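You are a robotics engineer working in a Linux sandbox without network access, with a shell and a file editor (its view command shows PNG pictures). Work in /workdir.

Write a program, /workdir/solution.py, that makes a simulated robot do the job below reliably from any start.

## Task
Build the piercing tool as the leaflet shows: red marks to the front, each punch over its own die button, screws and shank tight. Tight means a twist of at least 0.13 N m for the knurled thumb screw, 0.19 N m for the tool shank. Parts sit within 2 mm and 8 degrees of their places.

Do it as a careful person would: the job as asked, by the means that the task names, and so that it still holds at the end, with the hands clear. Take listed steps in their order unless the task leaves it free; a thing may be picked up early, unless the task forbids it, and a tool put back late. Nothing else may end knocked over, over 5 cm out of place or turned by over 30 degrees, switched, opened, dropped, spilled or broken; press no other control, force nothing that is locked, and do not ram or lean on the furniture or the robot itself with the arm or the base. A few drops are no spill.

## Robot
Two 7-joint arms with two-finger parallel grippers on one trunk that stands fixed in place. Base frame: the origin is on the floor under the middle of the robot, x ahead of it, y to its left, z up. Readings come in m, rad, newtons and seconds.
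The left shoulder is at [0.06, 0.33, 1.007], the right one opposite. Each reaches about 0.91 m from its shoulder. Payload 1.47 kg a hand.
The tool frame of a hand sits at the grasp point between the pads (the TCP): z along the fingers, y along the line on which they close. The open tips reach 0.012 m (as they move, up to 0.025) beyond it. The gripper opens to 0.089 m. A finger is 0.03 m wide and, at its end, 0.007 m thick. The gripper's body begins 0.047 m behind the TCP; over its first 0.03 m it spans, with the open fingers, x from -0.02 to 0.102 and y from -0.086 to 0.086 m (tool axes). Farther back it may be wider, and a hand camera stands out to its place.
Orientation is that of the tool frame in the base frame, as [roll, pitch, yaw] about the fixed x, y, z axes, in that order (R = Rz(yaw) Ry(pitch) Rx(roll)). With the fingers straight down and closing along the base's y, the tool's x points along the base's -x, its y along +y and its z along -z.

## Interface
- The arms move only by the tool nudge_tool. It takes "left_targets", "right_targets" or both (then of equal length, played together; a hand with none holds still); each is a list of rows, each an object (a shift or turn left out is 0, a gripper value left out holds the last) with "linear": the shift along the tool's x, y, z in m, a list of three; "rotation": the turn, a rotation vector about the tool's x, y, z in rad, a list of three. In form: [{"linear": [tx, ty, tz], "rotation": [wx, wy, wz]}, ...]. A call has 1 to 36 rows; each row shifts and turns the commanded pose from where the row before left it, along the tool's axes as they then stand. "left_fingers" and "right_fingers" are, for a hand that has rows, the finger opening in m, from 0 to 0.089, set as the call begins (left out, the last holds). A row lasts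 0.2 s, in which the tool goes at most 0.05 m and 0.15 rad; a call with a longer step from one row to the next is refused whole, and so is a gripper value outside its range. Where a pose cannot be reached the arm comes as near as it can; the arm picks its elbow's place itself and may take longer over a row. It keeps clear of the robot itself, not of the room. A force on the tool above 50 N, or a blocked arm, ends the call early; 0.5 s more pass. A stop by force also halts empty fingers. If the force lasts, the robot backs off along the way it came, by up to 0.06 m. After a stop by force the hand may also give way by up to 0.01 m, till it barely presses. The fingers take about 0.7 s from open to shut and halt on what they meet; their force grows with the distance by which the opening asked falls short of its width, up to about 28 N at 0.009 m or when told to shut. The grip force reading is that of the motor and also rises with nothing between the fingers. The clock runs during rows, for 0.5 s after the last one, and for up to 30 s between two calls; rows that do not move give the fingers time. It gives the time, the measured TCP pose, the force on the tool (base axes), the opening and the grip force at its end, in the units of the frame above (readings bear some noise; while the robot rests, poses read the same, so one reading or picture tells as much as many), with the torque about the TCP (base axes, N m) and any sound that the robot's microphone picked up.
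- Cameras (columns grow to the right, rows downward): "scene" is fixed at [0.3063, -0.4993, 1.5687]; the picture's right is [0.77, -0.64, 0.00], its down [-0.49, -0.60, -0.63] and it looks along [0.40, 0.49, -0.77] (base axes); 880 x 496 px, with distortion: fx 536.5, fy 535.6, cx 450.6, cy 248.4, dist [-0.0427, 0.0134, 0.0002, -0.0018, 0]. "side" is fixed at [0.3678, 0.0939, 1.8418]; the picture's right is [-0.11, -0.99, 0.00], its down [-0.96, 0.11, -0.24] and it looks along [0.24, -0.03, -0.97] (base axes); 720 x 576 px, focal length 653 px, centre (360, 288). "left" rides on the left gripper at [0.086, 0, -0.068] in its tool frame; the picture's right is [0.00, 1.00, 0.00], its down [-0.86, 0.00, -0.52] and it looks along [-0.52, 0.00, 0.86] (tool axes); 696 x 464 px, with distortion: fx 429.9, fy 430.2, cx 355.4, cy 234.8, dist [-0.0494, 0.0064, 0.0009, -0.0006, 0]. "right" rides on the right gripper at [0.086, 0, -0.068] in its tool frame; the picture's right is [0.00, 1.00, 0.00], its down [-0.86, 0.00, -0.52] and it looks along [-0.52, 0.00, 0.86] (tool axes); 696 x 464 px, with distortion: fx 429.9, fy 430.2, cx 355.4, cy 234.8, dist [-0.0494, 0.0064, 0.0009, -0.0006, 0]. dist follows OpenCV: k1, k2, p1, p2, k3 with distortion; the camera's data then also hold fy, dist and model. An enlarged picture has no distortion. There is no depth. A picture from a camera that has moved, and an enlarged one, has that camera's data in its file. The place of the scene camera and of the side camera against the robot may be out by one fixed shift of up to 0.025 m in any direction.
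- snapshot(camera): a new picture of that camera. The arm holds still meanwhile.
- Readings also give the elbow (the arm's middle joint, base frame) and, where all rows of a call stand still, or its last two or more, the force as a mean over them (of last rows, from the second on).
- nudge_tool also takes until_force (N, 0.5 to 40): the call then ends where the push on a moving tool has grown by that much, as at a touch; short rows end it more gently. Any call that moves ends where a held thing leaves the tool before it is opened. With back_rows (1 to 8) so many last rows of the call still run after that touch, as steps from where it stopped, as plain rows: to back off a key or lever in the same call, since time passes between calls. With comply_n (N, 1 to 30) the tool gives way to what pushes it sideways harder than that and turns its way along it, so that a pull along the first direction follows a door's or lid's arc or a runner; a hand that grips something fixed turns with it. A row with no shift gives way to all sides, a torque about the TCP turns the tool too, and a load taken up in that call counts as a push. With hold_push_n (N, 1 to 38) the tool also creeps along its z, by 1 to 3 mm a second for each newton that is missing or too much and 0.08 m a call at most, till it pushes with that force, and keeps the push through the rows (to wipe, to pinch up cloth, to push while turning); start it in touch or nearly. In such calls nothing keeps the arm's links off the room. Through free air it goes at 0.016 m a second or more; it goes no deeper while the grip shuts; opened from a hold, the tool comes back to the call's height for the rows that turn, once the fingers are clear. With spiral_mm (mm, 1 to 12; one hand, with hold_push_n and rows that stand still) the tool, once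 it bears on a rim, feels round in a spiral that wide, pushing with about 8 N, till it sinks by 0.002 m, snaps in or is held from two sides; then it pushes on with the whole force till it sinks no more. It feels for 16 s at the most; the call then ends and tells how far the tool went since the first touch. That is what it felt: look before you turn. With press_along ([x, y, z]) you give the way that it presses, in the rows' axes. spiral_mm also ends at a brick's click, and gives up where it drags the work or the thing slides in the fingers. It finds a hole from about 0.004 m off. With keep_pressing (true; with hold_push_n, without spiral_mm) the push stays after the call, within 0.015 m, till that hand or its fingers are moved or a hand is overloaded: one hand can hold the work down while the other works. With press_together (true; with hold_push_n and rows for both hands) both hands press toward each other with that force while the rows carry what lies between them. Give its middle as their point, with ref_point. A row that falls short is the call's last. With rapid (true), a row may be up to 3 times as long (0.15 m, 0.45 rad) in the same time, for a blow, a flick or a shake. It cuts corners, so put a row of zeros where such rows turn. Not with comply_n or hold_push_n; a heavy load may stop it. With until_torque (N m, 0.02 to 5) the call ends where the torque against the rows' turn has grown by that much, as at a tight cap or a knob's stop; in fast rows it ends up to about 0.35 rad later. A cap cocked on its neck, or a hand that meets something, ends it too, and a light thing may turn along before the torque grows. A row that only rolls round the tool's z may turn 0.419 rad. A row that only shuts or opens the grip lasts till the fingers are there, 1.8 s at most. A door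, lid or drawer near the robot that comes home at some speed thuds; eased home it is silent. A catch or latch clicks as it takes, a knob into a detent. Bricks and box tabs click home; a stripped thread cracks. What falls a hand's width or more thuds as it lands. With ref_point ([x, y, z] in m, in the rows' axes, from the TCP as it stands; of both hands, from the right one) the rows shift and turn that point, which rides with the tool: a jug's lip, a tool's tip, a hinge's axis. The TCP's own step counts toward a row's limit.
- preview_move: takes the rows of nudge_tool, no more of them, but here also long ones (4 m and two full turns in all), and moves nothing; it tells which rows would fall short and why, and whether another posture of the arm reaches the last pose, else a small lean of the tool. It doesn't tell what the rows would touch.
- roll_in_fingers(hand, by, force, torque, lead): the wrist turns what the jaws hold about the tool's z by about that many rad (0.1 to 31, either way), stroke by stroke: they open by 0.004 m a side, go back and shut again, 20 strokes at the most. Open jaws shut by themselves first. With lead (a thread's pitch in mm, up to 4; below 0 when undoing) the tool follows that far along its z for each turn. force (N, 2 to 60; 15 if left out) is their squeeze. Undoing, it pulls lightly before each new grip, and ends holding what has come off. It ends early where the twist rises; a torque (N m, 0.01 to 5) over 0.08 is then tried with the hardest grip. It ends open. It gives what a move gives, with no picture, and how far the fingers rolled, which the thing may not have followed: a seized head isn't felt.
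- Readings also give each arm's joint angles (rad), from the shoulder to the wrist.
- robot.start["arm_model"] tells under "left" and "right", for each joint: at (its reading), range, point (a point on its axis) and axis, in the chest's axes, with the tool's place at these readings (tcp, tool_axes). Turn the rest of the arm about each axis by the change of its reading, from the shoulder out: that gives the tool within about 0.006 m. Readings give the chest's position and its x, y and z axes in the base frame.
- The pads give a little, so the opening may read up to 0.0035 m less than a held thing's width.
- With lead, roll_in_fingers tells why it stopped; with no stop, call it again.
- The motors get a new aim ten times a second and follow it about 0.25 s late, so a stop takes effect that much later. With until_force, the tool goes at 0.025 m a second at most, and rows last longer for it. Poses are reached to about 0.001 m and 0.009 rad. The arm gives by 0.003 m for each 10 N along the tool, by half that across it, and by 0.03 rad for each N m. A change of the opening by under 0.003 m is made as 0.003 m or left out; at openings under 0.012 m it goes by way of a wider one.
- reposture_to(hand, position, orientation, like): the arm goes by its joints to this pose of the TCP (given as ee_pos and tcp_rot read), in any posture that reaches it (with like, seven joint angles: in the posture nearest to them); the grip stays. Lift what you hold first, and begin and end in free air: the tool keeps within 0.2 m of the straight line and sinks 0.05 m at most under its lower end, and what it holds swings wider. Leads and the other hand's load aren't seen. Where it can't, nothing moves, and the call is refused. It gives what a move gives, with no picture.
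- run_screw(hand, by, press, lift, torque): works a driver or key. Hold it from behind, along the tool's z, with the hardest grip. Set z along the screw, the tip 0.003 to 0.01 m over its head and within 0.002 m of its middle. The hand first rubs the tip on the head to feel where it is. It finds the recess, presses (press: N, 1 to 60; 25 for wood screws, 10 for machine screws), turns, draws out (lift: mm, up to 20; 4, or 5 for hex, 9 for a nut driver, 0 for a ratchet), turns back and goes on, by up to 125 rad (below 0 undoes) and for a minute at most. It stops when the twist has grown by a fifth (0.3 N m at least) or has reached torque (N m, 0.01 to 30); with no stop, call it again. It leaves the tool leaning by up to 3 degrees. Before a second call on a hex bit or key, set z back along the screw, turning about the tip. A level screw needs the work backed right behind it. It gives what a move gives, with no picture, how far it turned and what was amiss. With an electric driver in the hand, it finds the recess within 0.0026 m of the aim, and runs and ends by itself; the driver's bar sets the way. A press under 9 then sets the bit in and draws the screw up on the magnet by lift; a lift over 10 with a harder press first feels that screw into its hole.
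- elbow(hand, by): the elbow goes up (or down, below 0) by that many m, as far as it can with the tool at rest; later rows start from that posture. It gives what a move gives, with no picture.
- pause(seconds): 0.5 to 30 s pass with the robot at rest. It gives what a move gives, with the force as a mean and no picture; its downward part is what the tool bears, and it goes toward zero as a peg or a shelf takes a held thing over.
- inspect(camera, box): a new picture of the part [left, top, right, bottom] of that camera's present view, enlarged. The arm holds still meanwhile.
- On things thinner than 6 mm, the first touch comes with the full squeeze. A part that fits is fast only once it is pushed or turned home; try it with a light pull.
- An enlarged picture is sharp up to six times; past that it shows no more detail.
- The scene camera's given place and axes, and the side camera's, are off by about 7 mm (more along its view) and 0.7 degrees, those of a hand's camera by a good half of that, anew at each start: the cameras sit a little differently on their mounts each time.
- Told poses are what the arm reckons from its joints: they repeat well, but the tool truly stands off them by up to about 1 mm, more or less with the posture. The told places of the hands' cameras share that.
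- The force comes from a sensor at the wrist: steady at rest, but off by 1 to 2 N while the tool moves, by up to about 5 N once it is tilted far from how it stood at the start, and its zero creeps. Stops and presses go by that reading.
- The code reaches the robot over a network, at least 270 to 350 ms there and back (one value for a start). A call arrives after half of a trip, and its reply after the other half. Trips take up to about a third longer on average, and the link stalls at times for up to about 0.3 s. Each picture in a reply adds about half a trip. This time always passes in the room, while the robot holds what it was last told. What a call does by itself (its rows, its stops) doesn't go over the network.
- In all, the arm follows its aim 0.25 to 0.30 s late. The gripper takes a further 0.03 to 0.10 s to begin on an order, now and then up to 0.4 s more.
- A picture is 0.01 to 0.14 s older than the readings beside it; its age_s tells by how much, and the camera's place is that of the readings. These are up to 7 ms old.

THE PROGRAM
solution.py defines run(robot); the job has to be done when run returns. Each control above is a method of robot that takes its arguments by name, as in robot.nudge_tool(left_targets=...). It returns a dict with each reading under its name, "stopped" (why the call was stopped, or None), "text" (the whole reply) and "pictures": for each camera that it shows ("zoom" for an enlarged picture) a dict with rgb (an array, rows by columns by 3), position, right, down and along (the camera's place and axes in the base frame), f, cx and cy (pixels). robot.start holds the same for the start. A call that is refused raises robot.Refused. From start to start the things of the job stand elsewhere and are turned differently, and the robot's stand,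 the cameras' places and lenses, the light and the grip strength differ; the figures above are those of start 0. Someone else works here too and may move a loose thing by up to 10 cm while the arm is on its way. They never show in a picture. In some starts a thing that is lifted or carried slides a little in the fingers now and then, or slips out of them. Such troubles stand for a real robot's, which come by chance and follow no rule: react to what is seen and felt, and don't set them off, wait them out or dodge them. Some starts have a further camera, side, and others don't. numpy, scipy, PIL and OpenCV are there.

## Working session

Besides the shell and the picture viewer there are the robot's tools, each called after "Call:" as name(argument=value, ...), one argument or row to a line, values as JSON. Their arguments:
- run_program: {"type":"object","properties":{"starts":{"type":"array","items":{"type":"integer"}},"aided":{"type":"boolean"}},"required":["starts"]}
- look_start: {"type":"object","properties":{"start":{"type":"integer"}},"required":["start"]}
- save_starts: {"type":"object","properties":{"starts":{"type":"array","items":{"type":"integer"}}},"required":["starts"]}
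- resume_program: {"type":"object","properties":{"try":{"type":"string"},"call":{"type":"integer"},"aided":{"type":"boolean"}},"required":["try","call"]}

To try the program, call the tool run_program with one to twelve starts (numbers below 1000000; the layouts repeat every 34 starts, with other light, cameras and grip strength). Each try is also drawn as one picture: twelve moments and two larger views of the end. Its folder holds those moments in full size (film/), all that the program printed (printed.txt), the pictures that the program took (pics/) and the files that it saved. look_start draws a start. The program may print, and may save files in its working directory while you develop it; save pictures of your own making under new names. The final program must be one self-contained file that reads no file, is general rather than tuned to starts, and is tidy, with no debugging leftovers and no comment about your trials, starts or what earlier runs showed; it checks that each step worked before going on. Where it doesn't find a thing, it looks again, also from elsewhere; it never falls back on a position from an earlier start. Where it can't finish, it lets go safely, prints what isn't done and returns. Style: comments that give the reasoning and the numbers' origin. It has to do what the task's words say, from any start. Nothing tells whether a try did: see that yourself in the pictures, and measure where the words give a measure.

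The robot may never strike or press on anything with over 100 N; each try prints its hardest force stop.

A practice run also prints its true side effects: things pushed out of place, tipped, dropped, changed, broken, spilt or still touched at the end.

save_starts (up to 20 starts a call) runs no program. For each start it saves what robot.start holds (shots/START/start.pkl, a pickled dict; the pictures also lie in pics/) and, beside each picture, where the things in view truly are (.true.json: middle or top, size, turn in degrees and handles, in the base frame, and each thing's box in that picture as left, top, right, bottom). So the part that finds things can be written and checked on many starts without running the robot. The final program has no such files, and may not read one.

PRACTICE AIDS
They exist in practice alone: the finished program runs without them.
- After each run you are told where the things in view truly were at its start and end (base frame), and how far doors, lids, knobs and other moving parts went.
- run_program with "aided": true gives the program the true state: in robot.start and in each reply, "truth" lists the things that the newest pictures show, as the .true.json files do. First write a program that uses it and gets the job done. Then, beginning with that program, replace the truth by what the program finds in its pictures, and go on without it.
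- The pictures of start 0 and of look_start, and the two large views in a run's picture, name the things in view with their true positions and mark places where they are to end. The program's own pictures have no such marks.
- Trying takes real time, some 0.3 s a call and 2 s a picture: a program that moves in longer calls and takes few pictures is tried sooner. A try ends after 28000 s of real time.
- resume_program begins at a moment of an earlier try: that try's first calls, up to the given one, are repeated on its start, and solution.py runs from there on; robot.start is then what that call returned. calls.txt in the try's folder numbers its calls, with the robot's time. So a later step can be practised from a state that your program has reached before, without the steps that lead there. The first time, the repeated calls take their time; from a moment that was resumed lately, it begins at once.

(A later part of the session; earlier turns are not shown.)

```bash
cd /workdir; cat src/c_*.py
```

```text
# ---------------------------------------------------------------- vision
# How far a first guess may be off, along (m) and about (rad) the thing's own axes.
FREE = (0.03, 0.03, 0.03, 0.5, 0.5, 0.5)
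LEVEL = (0.03, 0.03, 0.03, 1e-4, 1e-4, 0.5)
# Widths of the search for edges (mm), round by round, from a rough and from a good guess.
SEARCH = (3, 3, 2, 2, 1.4, 1, 0.7, 0.5, 0.35, 0.3, 0.3)
REFINE = (1, 0.7, 0.5, 0.35, 0.25, 0.2, 0.2)


class View:
    """One picture with the camera that took it."""

    def __init__(self, picture, tool, mount, gap):
        self.tool, self.mount, self.gap = tool, mount, gap
        self.fingers = [solid.moved(tool) for solid in finger_solids(gap)]
        self.focal = np.array([picture['f'], picture.get('fy', picture['f'])])
        self.centre = np.array([picture['cx'], picture['cy']]) - 0.5
        self.lens = picture.get('dist', [0] * 5)
        self.rgb = picture['rgb'].astype(np.float32)
        # Edges are judged on a log scale, so that shade and exposure matter little;
        # the offset keeps the grain of dark areas down.
        self.tone = np.log(cv2.GaussianBlur(self.rgb, (0, 0), 0.8) + 25)

    @property
    def camera(self):
        return self.tool @ self.mount

    def project(self, points):
        local = carry(inverse(self.camera), points)
        x, y = np.moveaxis(local[..., :2] / np.maximum(local[..., 2:], 1e-3), -1, 0)
        k1, k2, p1, p2, k3 = self.lens
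        r2 = np.minimum(x * x + y * y, 2)
        scale = 1 + r2 * (k1 + r2 * (k2 + r2 * k3))
        bent = np.stack([x * scale + 2 * p1 * x * y + p2 * (r2 + 2 * x * x),
                         y * scale + 2 * p2 * x * y + p1 * (r2 + 2 * y * y)], -1)
        return bent * self.focal + self.centre

    def sees(self, points, hidden_by=()):
        """Which points lie in the picture with nothing known in front of them."""
        pixels, eye = self.project(points), self.camera[:3, 3]
        seen = ((pixels > 3) & (pixels < np.array(self.rgb.shape[1::-1]) - 4)).all(-1)
        for solid in hidden_by:
            seen &= ~solid.hides(eye, points, -0.2 * MM)
        return seen

    def colours(self, points):
        return sample(self.rgb, self.project(points)[None])[0]


def sample(image, pixels):
    pixels = pixels.astype(np.float32)
    return cv2.remap(image, pixels[..., 0], pixels[..., 1], cv2.INTER_LINEAR,
                     borderMode=cv2.BORDER_REPLICATE)


def measure_edges(view, shape, frame, blur, hidden_by=()):
    """Look to either side of each visible edge point for the picture's edge.

    Returns the points, the directions across the line of sight in which they were
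    searched, the distances to the edges found (m), how plain these are (0 to 1) and
    the loops that the points belong to.
    """
    eye = view.camera[:3, 3]
    points, tangents, loops = shape.edges(carry(inverse(frame), eye))
    points, tangents = carry(frame, points), tangents @ frame[:3, :3].T
    seen = view.sees(points, [s.moved(frame) for s in shape.solids] + list(hidden_by))
    points, tangents = points[seen], tangents[seen]
    across = unit(np.cross(tangents, points - eye))
    if not len(points):
        return points, across, np.zeros(0), np.zeros(0), loops[seen]
    pixel = np.median(np.linalg.norm(points - eye, axis=1)) / view.focal[0]
    blur = max(blur, pixel)
    step = max(0.7 * pixel, blur / 6)
    offsets = np.arange(-np.ceil(3 * blur / step), np.ceil(3 * blur / step) + 1) * step
    borders = np.r_[offsets - step / 2, offsets[-1] + step / 2]
    lines = points[:, None] + borders[:, None] * across[:, None]
    tones = sum(sample(view.tone, view.project(lines + along * tangents[:, None]))
                for along in np.array([-1, 0, 1]) * max(1.5 * pixel, 0.3 * MM)) / 3
    # Change of tone over about the width of a sharp edge.
    change = np.linalg.norm(np.diff(tones, axis=1), axis=2) * max(1, 2.5 * pixel / step)
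    # Peaks count, and a faint edge nearly as much as a strong one beside it.
    crest = (change / (ndimage.maximum_filter1d(change, 5, axis=1) + 1e-9)) ** 4
    plain = crest * change ** 2 / (change ** 2 + 0.15 ** 2)
    votes = plain * np.exp(-0.5 * (offsets / blur) ** 2)
    found = (votes ** 2 @ offsets) / ((votes ** 2).sum(1) + 1e-12)
    return points, across, found, votes.max(1), loops[seen]


# support: the share of the edges that were found. spread: the covariance of the pose in its own axes.
Fit = namedtuple('Fit', 'frame support spread')


def fit(views, shape, frame, blurs, doubt=FREE, hidden_by=()):
    """Move a shape till its edges lie on those of the pictures.

    blurs: the widths of the search (mm), round by round. doubt: how far off the first
    guess may be along and about its own axes, or the covariance of that.
    """
    spread = np.diag(np.square(doubt)) if np.ndim(doubt) == 1 else doubt
    result, prior, state = Fit(frame, 0.0, spread), np.linalg.inv(spread), np.zeros(6)
    for blur in np.asarray(blurs) * MM:
        measured = [measure_edges(view, shape, frame, blur, view.fingers + list(hidden_by)) for view in views]
        points, across, found, plain, _ = map(np.concatenate, zip(*measured))
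        if len(found) < 12:
            break
        rows = np.hstack([across @ frame[:3, :3], np.cross(points - frame[:3, 3], across) @ frame[:3, :3]])
        change = np.zeros(6)
        for _ in range(4):
            # Neighbouring points share their errors, so each counts as if it were 2 blurs off.
            weight = plain / (1 + ((found - rows @ change) / (0.5 * blur)) ** 2) / (2 * blur) ** 2
            spread = np.linalg.inv((rows.T * weight) @ rows + prior)
            change = spread @ ((rows.T * weight) @ found - prior @ state)
        state += change
        frame = changed(frame, change)
        result = Fit(frame, plain.mean(), spread)
    return result


def turned_to_lines(view, shape, frame):
    """A frame turned about its z till the shape's lines, each averaged along its length, look sharpest."""
    frames = [frame @ at_mm(yaw=yaw) for yaw in np.arange(-15, 15, 0.5) * DEG]
    total = 0
    for start, end in shape.lines:
        across = np.outer(np.arange(-0.6, 0.6, 0.07) * MM, unit(np.cross(EZ, end - start)))
        strip = np.linspace(start, end, 29)[2:-2, None] + across
        tones = np.array([sample(view.tone, view.project(carry(turned, strip))).mean(0) for turned in frames])
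        sharpness = (np.diff(tones, axis=1) ** 2).sum((1, 2)) + 1e-9
        total += sharpness / sharpness.mean()
    return frames[np.argmax(total)] if shape.lines else frame


def calibrate(views, base):
    """Find where the camera of these views sits on its tool, in place, and return the base's pose.

    Each view shows the level base from another side, and the open pads at their known
    place. Told poses are off by up to 1 mm and bevels blur the base's size, hence its
    distance, so every sighting is allowed that much for itself.
    """
    mount, sightings = views[0].mount, []
    for view in views:
        bare = copy(view)
        bare.fingers = []
        for shape, guess in ((BASE, base), (PADS, view.tool @ PADS_ON_TOOL)):
            found = fit([view if shape is BASE else bare], shape, guess, SEARCH, (0.01,) * 3 + (0.02,) * 3)
            sight = np.r_[carry(inverse(found.frame), view.camera[:3, 3]), 0, 0, 0] * 0.008
            slack = np.diag(np.square([0.5 * MM] * 3 + [DEG, DEG, 0.1 * DEG if shape is BASE else DEG]))
            if found.support > 0.3:
                weigh = np.linalg.cholesky(np.linalg.inv(found.spread + slack + np.outer(sight, sight))).T
                sightings.append((view.tool, inverse(view.camera) @ found.frame, shape is BASE, weigh))

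    def poses(state):
        return changed(mount, state[:6]), changed(base, np.insert(state[6:], 3, [0, 0]))

    def misses(state):
        camera, place = poses(state)
        return np.concatenate([state[:6] / np.repeat([5 * MM, DEG], 3)] + [
            weigh @ difference(tool @ camera @ seen, place if is_base else tool @ PADS_ON_TOOL)
            for tool, seen, is_base, weigh in sightings])
    mount[:], base = poses(least_squares(misses, np.zeros(10), loss='soft_l1', x_scale=MM).x)
    return base


def likeness(views, shape, frame, hidden_by=(), least=0.3):
    """How well the pictures bear out a shape at a pose, from 0 to 1.

    Every loop counts alike, since the plates differ only in some of their holes. The
    face must have its colour, a marked plate must show red at its mark, and at least
    that share of the edges must be in sight.
    """
    edges, tints = [], {shape.hue: [], RED: []}
    for view in views:
        screens = view.fingers + list(hidden_by)
        edges.append(measure_edges(view, shape, frame, 0.6 * MM, screens)[3:])
        for hue, points in ((shape.hue, shape.face), (RED, shape.mark)):
            if hue is not None and points is not None:
                points = carry(frame, points)
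                tints[hue] += list(hues(view.colours(points))[view.sees(points, screens), hue])
    plain, loops = map(np.concatenate, zip(*edges))
    if len(plain) < max(least * (~shape.under).sum(), 12):
        return 0.0
    numbers, counts = np.unique(loops, return_counts=True)
    score = np.average([plain[loops == number].mean() for number in numbers], weights=np.minimum(counts, 16))
    return score * np.prod([min(1, 0.5 + np.mean(tint)) for tint in tints.values() if tint])


def hues(rgb):
    """How RED, how WARM (brass, brown board) and how GREY colours are; the green table is none of them."""
    red, green, blue = np.moveaxis(np.log(rgb + 10), -1, 0)
    warm = np.clip((red - blue - 0.3) / 0.2, 0, 1)
    return np.stack([np.clip((red - green - 1.2 * np.abs(green - blue) - 0.2) / 0.3, 0, 1), warm,
                     np.clip((0.18 - green + (red + blue) / 2) / 0.1, 0, 1) * (1 - warm)], -1)


class Plan:
    """Pictures redrawn as one map of the table, each spot from its steepest view.

    The map is true for what lies at one height, or that far above a relief.
    """
    CELL = 2 * MM

    def __init__(self, views, height, relief=None, hidden_by=()):
        x, y = np.meshgrid(np.arange(420, 1080) * MM, np.arange(-540, 700) * MM)
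        fine = np.stack([x, y, height + (relief.ground(x, y) if relief else 0 * x)], -1)
        self.points = (fine[::2, ::2] + fine[1::2, 1::2]) / 2
        self.layers = np.zeros(self.points.shape[:2] + (5,), np.float32)
        self.rgb = np.zeros(self.points.shape, np.float32)
        steepest = np.zeros(self.points.shape[:2])
        for view in views:
            # Edges are taken at twice the map's grain, with their direction as a doubled angle.
            pixels = view.project(fine)
            tone = sample(view.tone, pixels)
            slope = cv2.Sobel(tone, -1, 1, 0) / 4 + 1j * cv2.Sobel(tone, -1, 0, 1) / 4
            edge = (slope ** 2).sum(2)
            edge = edge / (np.abs(edge) + 0.15 ** 2)
            layers = cv2.resize(np.dstack([edge.real, edge.imag, sample(view.rgb, pixels)]).astype(np.float32),
                                None, fx=0.5, fy=0.5, interpolation=cv2.INTER_AREA)
            steep = unit(view.camera[:3, 3] - self.points)[..., 2]
            better = steep > steepest
            better[better] = view.sees(self.points[better])
            better[better] = view.sees(self.points[better], view.fingers + list(hidden_by))
            steepest[better], self.rgb[better] = steep[better], layers[better, 2:]
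            self.layers[better] = np.hstack([layers[better, :2], hues(layers[better, 2:])])
        self.seen = steepest > 0
        self.layers[..., 2 + RED] = cv2.dilate(self.layers[..., 2 + RED], np.ones((3, 3)))
        self.layers = cv2.GaussianBlur(self.layers, (0, 0), 0.7)

    def matches(self, shape, yaws, count=5, posture=pose()):
        """The likeliest poses of a shape in some posture, whose outline lies at the map's height."""
        points, tangents, _ = shape.edges(carry(inverse(posture), 100 * EZ))
        points, tangents = carry(posture, points), tangents @ posture[:3, :3].T
        face = carry(posture, shape.face if posture[2, 2] > 0.9 else 0.3 * shape.middle + 0.7 * shape.skin)
        half = int(np.linalg.norm(points[:, :2], axis=1).max() / self.CELL) + 3
        size = [fft.next_fast_len(length + 2 * half, True) for length in self.seen.shape]
        spectrum = fft.rfft2(np.moveaxis(self.layers, 2, 0), size)
        found = []
        for yaw in yaws:
            spin = np.exp(1j * yaw)
            edge = -(tangents[:, :2] @ [1, 1j] * spin) ** 2
            marks = [(0, points, edge.real), (1, points, edge.imag), (2 + shape.hue, face, 0.3)]
            scores = 0
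            for layer, where, weight in marks + [(2 + RED, shape.mark, 0.15)] * (shape.mark is not None):
                cells = -where[:, :2] @ [1, 1j] * spin / self.CELL
                pattern = np.zeros(size, np.float32)
                np.add.at(pattern, (np.rint(cells.imag).astype(int), np.rint(cells.real).astype(int)),
                          weight / len(where))
                scores = scores + spectrum[layer] * fft.rfft2(pattern)
            scores = fft.irfft2(scores, size)[:self.seen.shape[0], :self.seen.shape[1]].copy()
            for _ in range(max(3, count // 3)):
                _, score, _, cell = cv2.minMaxLoc(scores)
                cv2.circle(scores, cell, 8, -1, -1)
                found.append((score, self.points[cell[1], cell[0]], yaw))
        best = []
        for _, place, yaw in sorted(found, key=lambda match: -match[0]):
            frame = pose(place - np.median(points[:, 2]) * EZ, turn(yaw * EZ))
            if all(np.any(apart(frame, other) > (10 * MM, 20 * DEG)) for other in best):
                best.append(frame)
            if len(best) == count:
                break
        return [frame @ posture for frame in best]
```

```bash
cd /workdir; cat src/d_*.py src/e_*.py
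```

```text
# ---------------------------------------------------------------- the arms
# From robot.start["arm_model"]: stretched, the wrist is 0.649 m from the shoulder;
# it sits 0.247 m behind the TCP and 0.076 m beside the tool's axis.
STRETCH, WRIST_BACK, WRIST_ASIDE = 0.649, 0.2468, 0.076
# The elbow joint reads 0.40 rad when the arm is straight.
STRETCHED_ELBOW = 0.5
# A fence stands along the table's left edge, this far left of the base. Elbow and wrist
# bulge 0.1 m from their joints.
FENCE, BULGE = 0.52, 0.11
# Balls (x, y, z, radius) round the wrist's knuckle, the camera, and the open fingers and their links.
OUTLINE = np.array([(0, 0, -240, 70), (86, 0, -85, 35), (0, 60, -60, 40), (0, -60, -60, 40),
                    (0, 45, 10, 25), (0, -45, 10, 25)]) * MM
# A row at full pace, within the limits of 0.05 m and 0.15 rad even on a slope.
STEP, SWING = 36 * MM, 0.13
# The arm makes a small step as 1 mm or 0.009 rad or not at all, so it ends up to two
# thirds of that off its aim.
DEAD_BAND = np.repeat([0.65 * MM, 0.006], 3)


def eased(rows):
    """Shares of a way, row by row; a gentle start and end keep what is held from sliding."""
    speeds = np.ones(int(np.ceil(rows - 1e-6)))
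    if rows > 1:
        speeds = np.r_[0.35, 0.7, speeds[2:], 0.7, 0.35]
    return np.cumsum(speeds) / max(speeds.sum(), 1)


def split_spin(axes):
    """Tool axes as a turn about the vertical and the lean that is left over."""
    way = np.cross(-EZ, axes[:, 2])
    lean = unit(way) * np.arctan2(np.linalg.norm(way), -axes[2, 2])
    spin = yaw_of(turn(-lean) @ axes)
    return spin, turn(-spin * EZ) @ lean


class Arm:
    """One arm with its gripper and hand camera."""

    def __init__(self, robot, name):
        self.robot, self.name = robot, name
        start = robot.start
        model, chest = start['arm_model'][name], pose(start['chest position'], np.transpose(start['chest axes']))
        self.pivots, self.pivot_axes = carry(chest, model['point']), model['axis'] @ chest[:3, :3].T
        self.model_tool = chest @ pose(model['tcp'], np.transpose(model['tool_axes']))
        self.model_joints, self.ranges = np.array(model['at']), np.transpose(model['range'])
        self.shoulder = self.pivots[0]
        self.side = np.sign(self.shoulder[1])
        # bias: from the readings to the poses that come with pictures. load: the width of what is held.
        self.bias, self.load = np.zeros(6), None
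        self.read(start)
        self.aim, self.parked = self.tool, False
        # How far off their known poses this arm has last seen things, by name: the arms disagree by about 1 mm.
        self.offsets = {}
        self.park = pose([0.42, self.shoulder[1], 1.04], leaning(0., 15 * DEG))
        # The y of the fence; till the base is found, it may be right beside the robot.
        self.fence = abs(self.shoulder[1]) + BULGE + 20 * MM
        picture = start['pictures'][name]
        self.size = np.array(picture['rgb'].shape[1::-1])
        self.told_mount = inverse(self.tool) @ self.told_camera(picture)
        self.mount, self.lacks = self.told_mount.copy(), []
        self.wide_view = View(picture, self.tool, self.mount, self.gap)

    def read(self, reply):
        def value(key):
            return np.array(reply[f'{self.name}_{key}'])
        self.tool = changed(pose(value('ee_pos'), Rotation.from_euler('xyz', value('tcp_rot')).as_matrix()), self.bias)
        self.force, self.torque = value('wrist_force'), value('ft_torque')
        self.gap, self.joints = float(value('finger_gap')), value('joint angles')
        self.stopped = reply['stopped']

    # ---- looking

    @staticmethod
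    def told_camera(picture):
        axes = np.stack([picture['right'], picture['down'], picture['along']], 1)
        return pose(picture['position'], Rotation.from_matrix(axes).as_matrix())

    def look(self, points=None, margin=8 * MM):
        """A picture, enlarged to these points if any are given."""
        frame = None
        if points is not None:
            self.wide_view.tool = self.tool
            pixels = self.wide_view.project(points)
            near = np.linalg.norm(points - self.wide_view.camera[:3, 3], axis=1).min()
            half = np.ptp(pixels, axis=0) / 2 + margin / near * self.wide_view.focal
            share = max((2 * half / self.size).max(), 1 / 6)
            if share < 0.9:
                half = share * self.size / 2
                middle = np.clip((pixels.min(0) + pixels.max(0)) / 2, half, self.size - half)
                frame = [int(v) for v in np.r_[middle - half, middle + half]]
        reply = self.robot.inspect(camera=self.name, box=frame) if frame else self.robot.snapshot(camera=self.name)
        picture = reply['pictures']['zoom' if frame else self.name]
        # The camera's told place is steadier than the reading of the tool, and newer.
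        tool = self.told_camera(picture) @ inverse(self.told_mount)
        self.lacks.append(difference(tool, self.tool) - self.bias)
        self.bias += 0.5 * np.clip(difference(self.tool, tool), -DEAD_BAND, DEAD_BAND)
        self.tool = tool
        return View(picture, tool, self.mount, self.gap)

    def trim(self, views):
        """Make the tool poses that come with pictures agree with the readings, in these views too."""
        lack = np.median(self.lacks, axis=0)
        self.told_mount, self.bias = inverse(changed(pose(), lack)) @ self.told_mount, np.zeros(6)
        for view in views:
            view.tool = changed(view.tool, lack)

    def viewpoint(self, target, distance, swing=0.0, lean=31 * DEG):
        """The tool pose that aims the camera at target; with a lean of 31 degrees it looks straight down."""
        axes = leaning(self.bearing(target) + swing, lean)
        return pose(target - axes @ (self.mount[:3, 3] + distance * self.mount[:3, 2]), axes)

    # ---- reach

    def bearing(self, place):
        way = np.asarray(place) - self.shoulder
        return np.arctan2(way[..., 1], way[..., 0])

    def wrist(self, tools):
        """About where the wrist is at these tool poses: beside the tool's axis, on the shoulder's side."""
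        z = tools[..., :3, 2]
        knuckle = tools[..., :3, 3] - WRIST_BACK * z
        return knuckle + WRIST_ASIDE * unit(np.cross(z, np.cross(self.shoulder - knuckle, z)))

    def spare_reach(self, tools):
        """How much farther the wrist could go than these tool poses need."""
        return STRETCH - np.linalg.norm(self.wrist(tools) - self.shoulder, axis=-1)

    def fence_room(self, tools):
        """How far the wrist and the hand keep from the fence at these tool poses."""
        hand = tools[..., 1, :3] @ OUTLINE[:, :3].T + tools[..., 1, 3:] + OUTLINE[:, 3]
        return self.fence - np.maximum(hand.max(-1), self.wrist(tools)[..., 1] + BULGE)

    def twist(self, tools):
        """About what the last joint reads at these poses; it ends at 175 degrees."""
        z = tools[..., :3, 2]
        way = tools[..., :3, 3] - WRIST_BACK * z - self.shoulder
        return np.arctan2(-(way * tools[..., :3, 1]).sum(-1), (way * tools[..., :3, 0]).sum(-1))

    def kinematics(self, joints):
        """The tool's pose at these joint angles, how it moves with each of them, and the joints' places."""
        turns = turn(self.pivot_axes * (joints - self.model_joints)[:, None])
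        links = pose(self.pivots - (turns @ self.pivots[..., None])[..., 0], turns)
        for number in range(1, 7):
            links[number] = links[number - 1] @ links[number]
        tool = links[6] @ self.model_tool
        axes = (links[:, :3, :3] @ self.pivot_axes[..., None])[..., 0]
        pivots = (links[:, :3, :3] @ self.pivots[..., None])[..., 0] + links[:, :3, 3]
        return tool, np.hstack([np.cross(axes, tool[:3, 3] - pivots), axes]).T, pivots

    def rehearse(self, poses):
        """The joint angles after these poses and the worst lag behind them; None if they will not do.

        The arm follows a path with the least motion of its joints, and so does this.
        """
        joints, lag = self.joints, 0
        leftmost = max(self.fence - BULGE, self.kinematics(joints)[2][3:5, 1].max() + 5 * MM)
        for goal in list(poses) + [poses[-1]] * 2:
            for share in (0.3, 0.5, 1, 1):
                tool, jacobian, pivots = self.kinematics(joints)
                miss = np.r_[goal[:3, 3] - tool[:3, 3], turn_vector(goal[:3, :3] @ tool[:3, :3].T)]
                joints = joints + share * jacobian.T @ np.linalg.solve(jacobian @ jacobian.T + 1e-3 * np.eye(6), miss)
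            lag = max(lag, np.abs(miss).max())
            if lag > 0.05 or joints[3] < STRETCHED_ELBOW or pivots[3:5, 1].max() > leftmost or np.any(
                    (joints < self.ranges[0] + 0.05) | (joints > self.ranges[1] - 0.05)):
                return None
        return (joints, lag) if np.abs(miss).max() < 2 * MM else None

    # ---- moving

    def between(self, start, goal, sway=0.0, retreat=0.0):
        """The way to goal as a function of its share, and the rows that it takes at full pace.

        The tool turns the way round that keeps off the last joint's end. Midway it is
        tipped sideways by sway and drawn toward the shoulder by retreat.
        """
        (spin0, lean0), (spin1, lean1) = split_spin(start[:3, :3]), split_spin(goal[:3, :3])
        bearing0, bearing1 = self.bearing(start[:3, 3]), self.bearing(goal[:3, 3])
        spin = wrap(spin1 - bearing1) - wrap(spin0 - bearing0) + bearing1 - bearing0
        way, outward = goal[:3, 3] - start[:3, 3], turn(EZ * (bearing0 + bearing1) / 2)[:, 0]

        def poses(shares):
            shares, bulge = shares[:, None], np.sin(np.pi * shares)[:, None]
            axes = turn((spin0 + shares * spin) * EZ) @ turn(lean0 + shares * (lean1 - lean0))
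            return pose(start[:3, 3] + shares * way - retreat * bulge * outward,
                        turn(sway * bulge * outward) @ axes @ leaning(0., 0.))
        tenths = poses(np.linspace(0, 1, 11))
        steps = inverse(tenths[:-1]) @ tenths[1:]
        return poses, 10 * max(np.linalg.norm(steps[:, :3, 3], axis=1).max() / STEP,
                               np.linalg.norm(turn_vector(steps[:, :3, :3]), axis=1).max() / SWING)

    def path(self, start, goal, pace=1.0):
        poses, rows = self.between(start, goal)
        return list(poses(eased(rows / pace)))

    def path_over(self, goal, relief, points, *detour):
        """Up, across and down to goal, no higher than these points of the tool need to clear the relief."""
        poses, rows = self.between(self.aim, goal, *detour)
        shares = np.r_[0, eased(rows)]
        close = np.interp(np.arange(3 * len(shares) - 2) / 3, np.arange(len(shares)), shares)
        checked, path = poses(close), poses(shares)
        least = checked[:, 2, 3] + relief.rise(checked, points, 12) + 12 * MM
        heights = np.maximum(path[:, 2, 3], ndimage.maximum_filter1d(least, 5, mode='nearest')[::3])
        # No dips, and no slope that a row cannot take.
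        heights = np.minimum(np.maximum.accumulate(heights), np.maximum.accumulate(heights[::-1])[::-1])
        count = np.arange(len(heights))
        path[:, 2, 3] = (heights - 0.8 * STEP * np.abs(count - count[:, None])).max(1)
        return self.path(self.aim, path[0]) + list(path[1:]) + self.path(path[-1], goal)

    def route(self, goal, relief, points, sink=0.0):
        """A path over the relief that leaves the arm in a plain posture, fit to sink that far; or None.

        At a lean of about 45 degrees the hand is in line with the forearm. Passing close
        by that spins the wrist, which then lags or ends up flipped, at a cost in reach;
        a sway on the way keeps clear of it or picks the side to pass on.
        """
        best, least = None, np.inf
        for retreat, sway in product((0, 0.06, 0.14), np.array([0, -8, 8, -16, 16, -24, 24, -34, 34]) * DEG):
            if least < 0.6 + 20 * retreat:
                break
            path = self.path_over(goal, relief, points, sway, retreat) + [goal]
            joints, lag = self.rehearse(path + self.path(goal, shifted(goal, -EZ * sink))) or (np.zeros(7), np.inf)
            flipped = max(-joints[5], 0) * abs(joints[4])
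            cost = 0.2 * (joints[2] ** 2 + joints[4] ** 2) + flipped + 150 * lag + abs(sway)
            if cost < least:
                best, least = path, cost
        return best

    def follow(self, poses, fingers=None, **options):
        """Run through these poses. Returns why the move ended early, if it did."""
        if fingers is not None:
            options[self.name + '_fingers'] = float(np.clip(fingers, 0, OPEN))
        for first in range(0, len(poses), 36):
            rows = []
            for goal in poses[first:first + 36]:
                step = inverse(self.aim) @ goal
                rows.append({'linear': step[:3, 3].tolist(),
                             'rotation': turn_vector(step[:3, :3]).tolist()})
                self.aim = goal
            self.read(self.robot.nudge_tool(**{self.name + '_targets': rows}, **options))
            # Rows are relative, so the aim is only a belief, which each reading improves.
            lack = 0.6 * difference(self.tool, self.aim) * (not self.stopped)
            self.aim = changed(self.tool, np.clip(lack, -DEAD_BAND, DEAD_BAND))
            if self.load and self.gap < self.load - 4 * MM:
                self.load = None
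                raise Trouble('it slipped out of the fingers')
            if self.stopped:
                break
        return self.stopped

    def move(self, goal, pace=1.0, **options):
        """Go straight to goal; a last row that stands still lets the arm catch up."""
        return self.follow(self.path(self.aim, goal, pace) + [goal], **options)

    def lift(self, height, **options):
        return self.move(shifted(self.aim, EZ * height), **options)

    def settle(self, goal, points, within, is_free):
        """Bring these points of the tool over their places at goal, more closely than the dead band.

        Where in the band a longer move ends is a matter of chance, so the tool steps
        aside, where it is free to, and comes back till the readings are right.
        """
        self.move(goal)
        for attempt in range(12):
            miss = np.abs(carry(self.tool, points) - carry(goal, points))
            if np.hypot(*miss[:, :2].T).max() < within * (1 + attempt / 6) and miss[:, 2].mean() < 1.5 * MM:
                break
            aside = shifted(goal, turn(2.4 * attempt * EZ) @ [7 * MM, 0, 5 * MM])
            self.follow([aside if is_free(aside) else goal, goal, goal])

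    def set_fingers(self, gap):
        return self.follow([self.aim], fingers=gap)

    def straighten(self):
        """Go to the parking pose by the joints, into the plain posture with the elbow up."""
        self.read(self.robot.reposture_to(
            hand=self.name, position=self.park[:3, 3].tolist(),
            orientation=Rotation.from_matrix(self.park[:3, :3]).as_euler('xyz').tolist(),
            like=[-0.15, -0.6, 0, 2.4, 0, 1, 0]))
        self.aim, self.parked = self.park, True

    def tidy(self):
        """Undo the sideways drift of the elbow, which every move adds to."""
        if self.parked and np.abs(self.joints[[0, 2, 4]]).max() > 0.6:
            self.straighten()
        elif abs(self.joints[2]) > 0.4 and self.joints[1] > 0.3:
            self.read(self.robot.elbow(hand=self.name, by=0.3))


# ---------------------------------------------------------------- grips
AZIMUTHS = np.arange(0, 360, 10) * DEG
ROUND = len(AZIMUTHS)
# tool: the hand's pose in the part's frame. costs: for that pose turned about the part's z to each azimuth.
Grip = namedtuple('Grip', 'tool width costs')
ANY_WAY = np.ones(ROUND, bool)
# With the pads on a plate's long sides; on a button's round side, or one of them flat on its flat.
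ACROSS = np.abs(wrap(AZIMUTHS, np.pi)) < DEG
OFF_THE_FLAT = ACROSS | (np.abs(wrap(AZIMUTHS, np.pi)) > 45 * DEG)


def grips(width, top, depths, suits=ANY_WAY, leans=range(0, 55, 5), offsets=(0,), frame=pose()):
    """Ways to hold a part, with measures in mm and degrees.

    The base stands at the very end of an upright hand's reach, so the hand leans about
    the line on which the fingers close; a corner of the pads is then their lowest point.
    depths: of that corner below the top. suits: the azimuths that do. offsets: along x.
    """
    result = []
    for lean, depth, offset in product(np.multiply(leans, DEG), depths, offsets):
        # The place on the pad's tip edge that has the middle of the contact over it.
        inward = np.clip(depth / (3 * abs(np.sin(lean)) + 1e-6), 4, 15)
        edge = np.array([np.copysign(15 - inward, -lean) * MM, 0, tip_reach(width * MM)])
        place, axes = np.array([offset, 0, top - depth + inward * abs(np.sin(lean))]) * MM, leaning(0., lean)
        # Deep, upright grips near the middle hold best; leaning back, the camera sees little of the place.
        cost = (0.4 * (lean / (30 * DEG)) ** 2 + 3 * (1 - depth / max(depths)) + ((offset - offsets[0]) / 15) ** 2
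                + 1.0 * (lean < 0))
        result.append(Grip(frame @ pose(place - axes @ edge, axes), width * MM, np.where(suits, cost, np.inf)))
    return result


def plate_grips(width, height, depths):
    return grips(width, height, depths, ACROSS, range(-20, 50, 5), sorted(range(-24, 25, 6), key=abs))


def side_grips(width, heights, depths, suits=ANY_WAY):
    """Ways to take a round part that lies on its side: at these heights along it, that far past its axis.

    To stand it up the hand turns by 90 degrees, from as far back as its camera allows
    to as far forward as its wrist does, or the other way.
    """
    return [grip for way in (-1, 1) for grip in grips(
        width, 0, depths, suits, (-40, -35, -30, 0, 25, 50, 55, 60), np.multiply(heights, way),
        pose(axes=turn(-way * 90 * DEG * EY)))]


# ---------------------------------------------------------------- the job's parts

class Thing:
    """Something on the table; frame is None till it has been found."""

    def __init__(self, name, shape):
        self.name, self.shape, self.frame = name, shape, None

    @property
    def solids(self):
        return [] if self.frame is None else [solid.moved(self.frame) for solid in self.shape.solids]

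    @property
    def middle(self):
        return carry(self.frame, self.shape.middle)


class Part(Thing):
    """A part of the tool, with measures in mm.

    seat: where on the base it is put. guide: the name of the thing that it is lined up
    with. entry: how far above the seat it first meets something. drop: how far above the
    seat it may be let go, to slide home. turns: in how many ways round it fits.
    thread: how far it is then screwed down, and twist: how tightly (N m).
    """

    def __init__(self, name, shape, grips, seat, guide, entry, drop, turns=1, side_grips=(), thread=0, twist=0):
        super().__init__(name, shape)
        self.grips, self.side_grips, self.turns = grips, list(side_grips), turns
        self.seat, self.guide, self.twist = at_mm(*seat), guide, twist
        self.entry, self.drop, self.thread = entry * MM, drop * MM, thread * MM
        self.is_plate = name not in TRAY_PLACES
        self.on_tray, self.fallen, self.seated, self.done = not self.is_plate, False, False, False
        # The points that must be over their places when it goes in: its axis, or a plate's ends.
        self.leading = np.outer([-0.4, 0.4], EX) * np.ptp(shape.hull[:, 0]) * self.is_plate

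    def posture(self, tilt=0, roll=0):
        """Its pose on level ground when it is rolled about its axis and tipped over, in degrees."""
        frame = pose(axes=turn(tilt * DEG * EY) @ turn(roll * DEG * EZ))
        lowest = carry(frame, self.shape.skin)[:, 2].min()
        return shifted(frame, -np.r_[carry(frame, self.shape.middle)[:2] * (tilt > 0), lowest])

    @property
    def stands(self):
        """Whether it can stand by itself, which a pin with a head cannot."""
        return self.shape.solids[0].distance(EZ * MM) < 0


def leaflet_steps():
    """The parts in the order of the leaflet's steps 2 to 12."""
    sides = ('left', 'right')
    return [
        *[Part(f'{side} dowel pin', DOWEL, grips(8, 47, (22, 16)), (*at, -12), 'base', 12, 2, ROUND,
               side_grips(8, (30, 36, 42), [2.8])) for side, at in zip(sides, DOWEL_HOLES)],
        Part('packing plate', PACKING, plate_grips(56, 6, (10, 7.5, 4.5)), (0, 0, 0), 'base', 35, 6),
        Part('die plate', DIE, plate_grips(56, 13, (14, 11.5, 9)), (0, 0, 6), 'base', 29, 3),
        *[Part(f'{kind} die button', BUTTONS[kind], grips(17, 13, (7, 5.5), OFF_THE_FLAT), (x, 0, 6), 'die plate',
               13, 9, 1, side_grips(17, (6.5, 10.5, 14), (7.5, 5.5), OFF_THE_FLAT)) for kind, x in STATIONS.items()],
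        Part('stripper plate', STRIPPER, plate_grips(56, 12, (11, 8.5)), (0, 0, 19), 'base', 16, 2),
        *[Part(f'{side} thumb screw', SCREW, grips(20, 52, (15, 12, 9)), (*at, 0), 'stripper plate', 31, 10, ROUND,
               side_grips(20, (44, 48), (8, 5)), thread=5, twist=0.13) for side, at in zip(sides, SCREW_HOLES)],
        *[Part(f'{side} die spring', SPRING, grips(26, 56, (32, 24)), (x, 0, 0), 'base', PILLAR_HEIGHT, 45, ROUND,
               side_grips(26, (34, 44), (11, 7))) for side, x in zip(sides, PILLARS)],
        Part('punch holder', HOLDER, plate_grips(46, 12, (13, 10)) + grips(10, 34, (20, 16)), (0, 0, 56), 'base', 44, 3),
        *[Part(f'{kind} punch', PUNCHES[kind], grips(16, 52, (12, 9, 6.5)), (x, 0, 24), 'punch holder', 44, 20, turns,
               side_grips(16, (48, 51), (6.5, 4.5))) for (kind, x), turns in zip(STATIONS.items(), (ROUND, 4, 2, 1))],
        Part('backing plate', BACKING, plate_grips(36, 8, (12, 9, 7)), (0, 0, 76), 'base', 24, 2, 2),
        Part('tool shank', SHANK, grips(25, 42, (30, 22)), (0, 0, 90), 'base', 5, 0, ROUND,
             side_grips(25, (24, 32), (11, 7)), thread=6, twist=0.19)]
```

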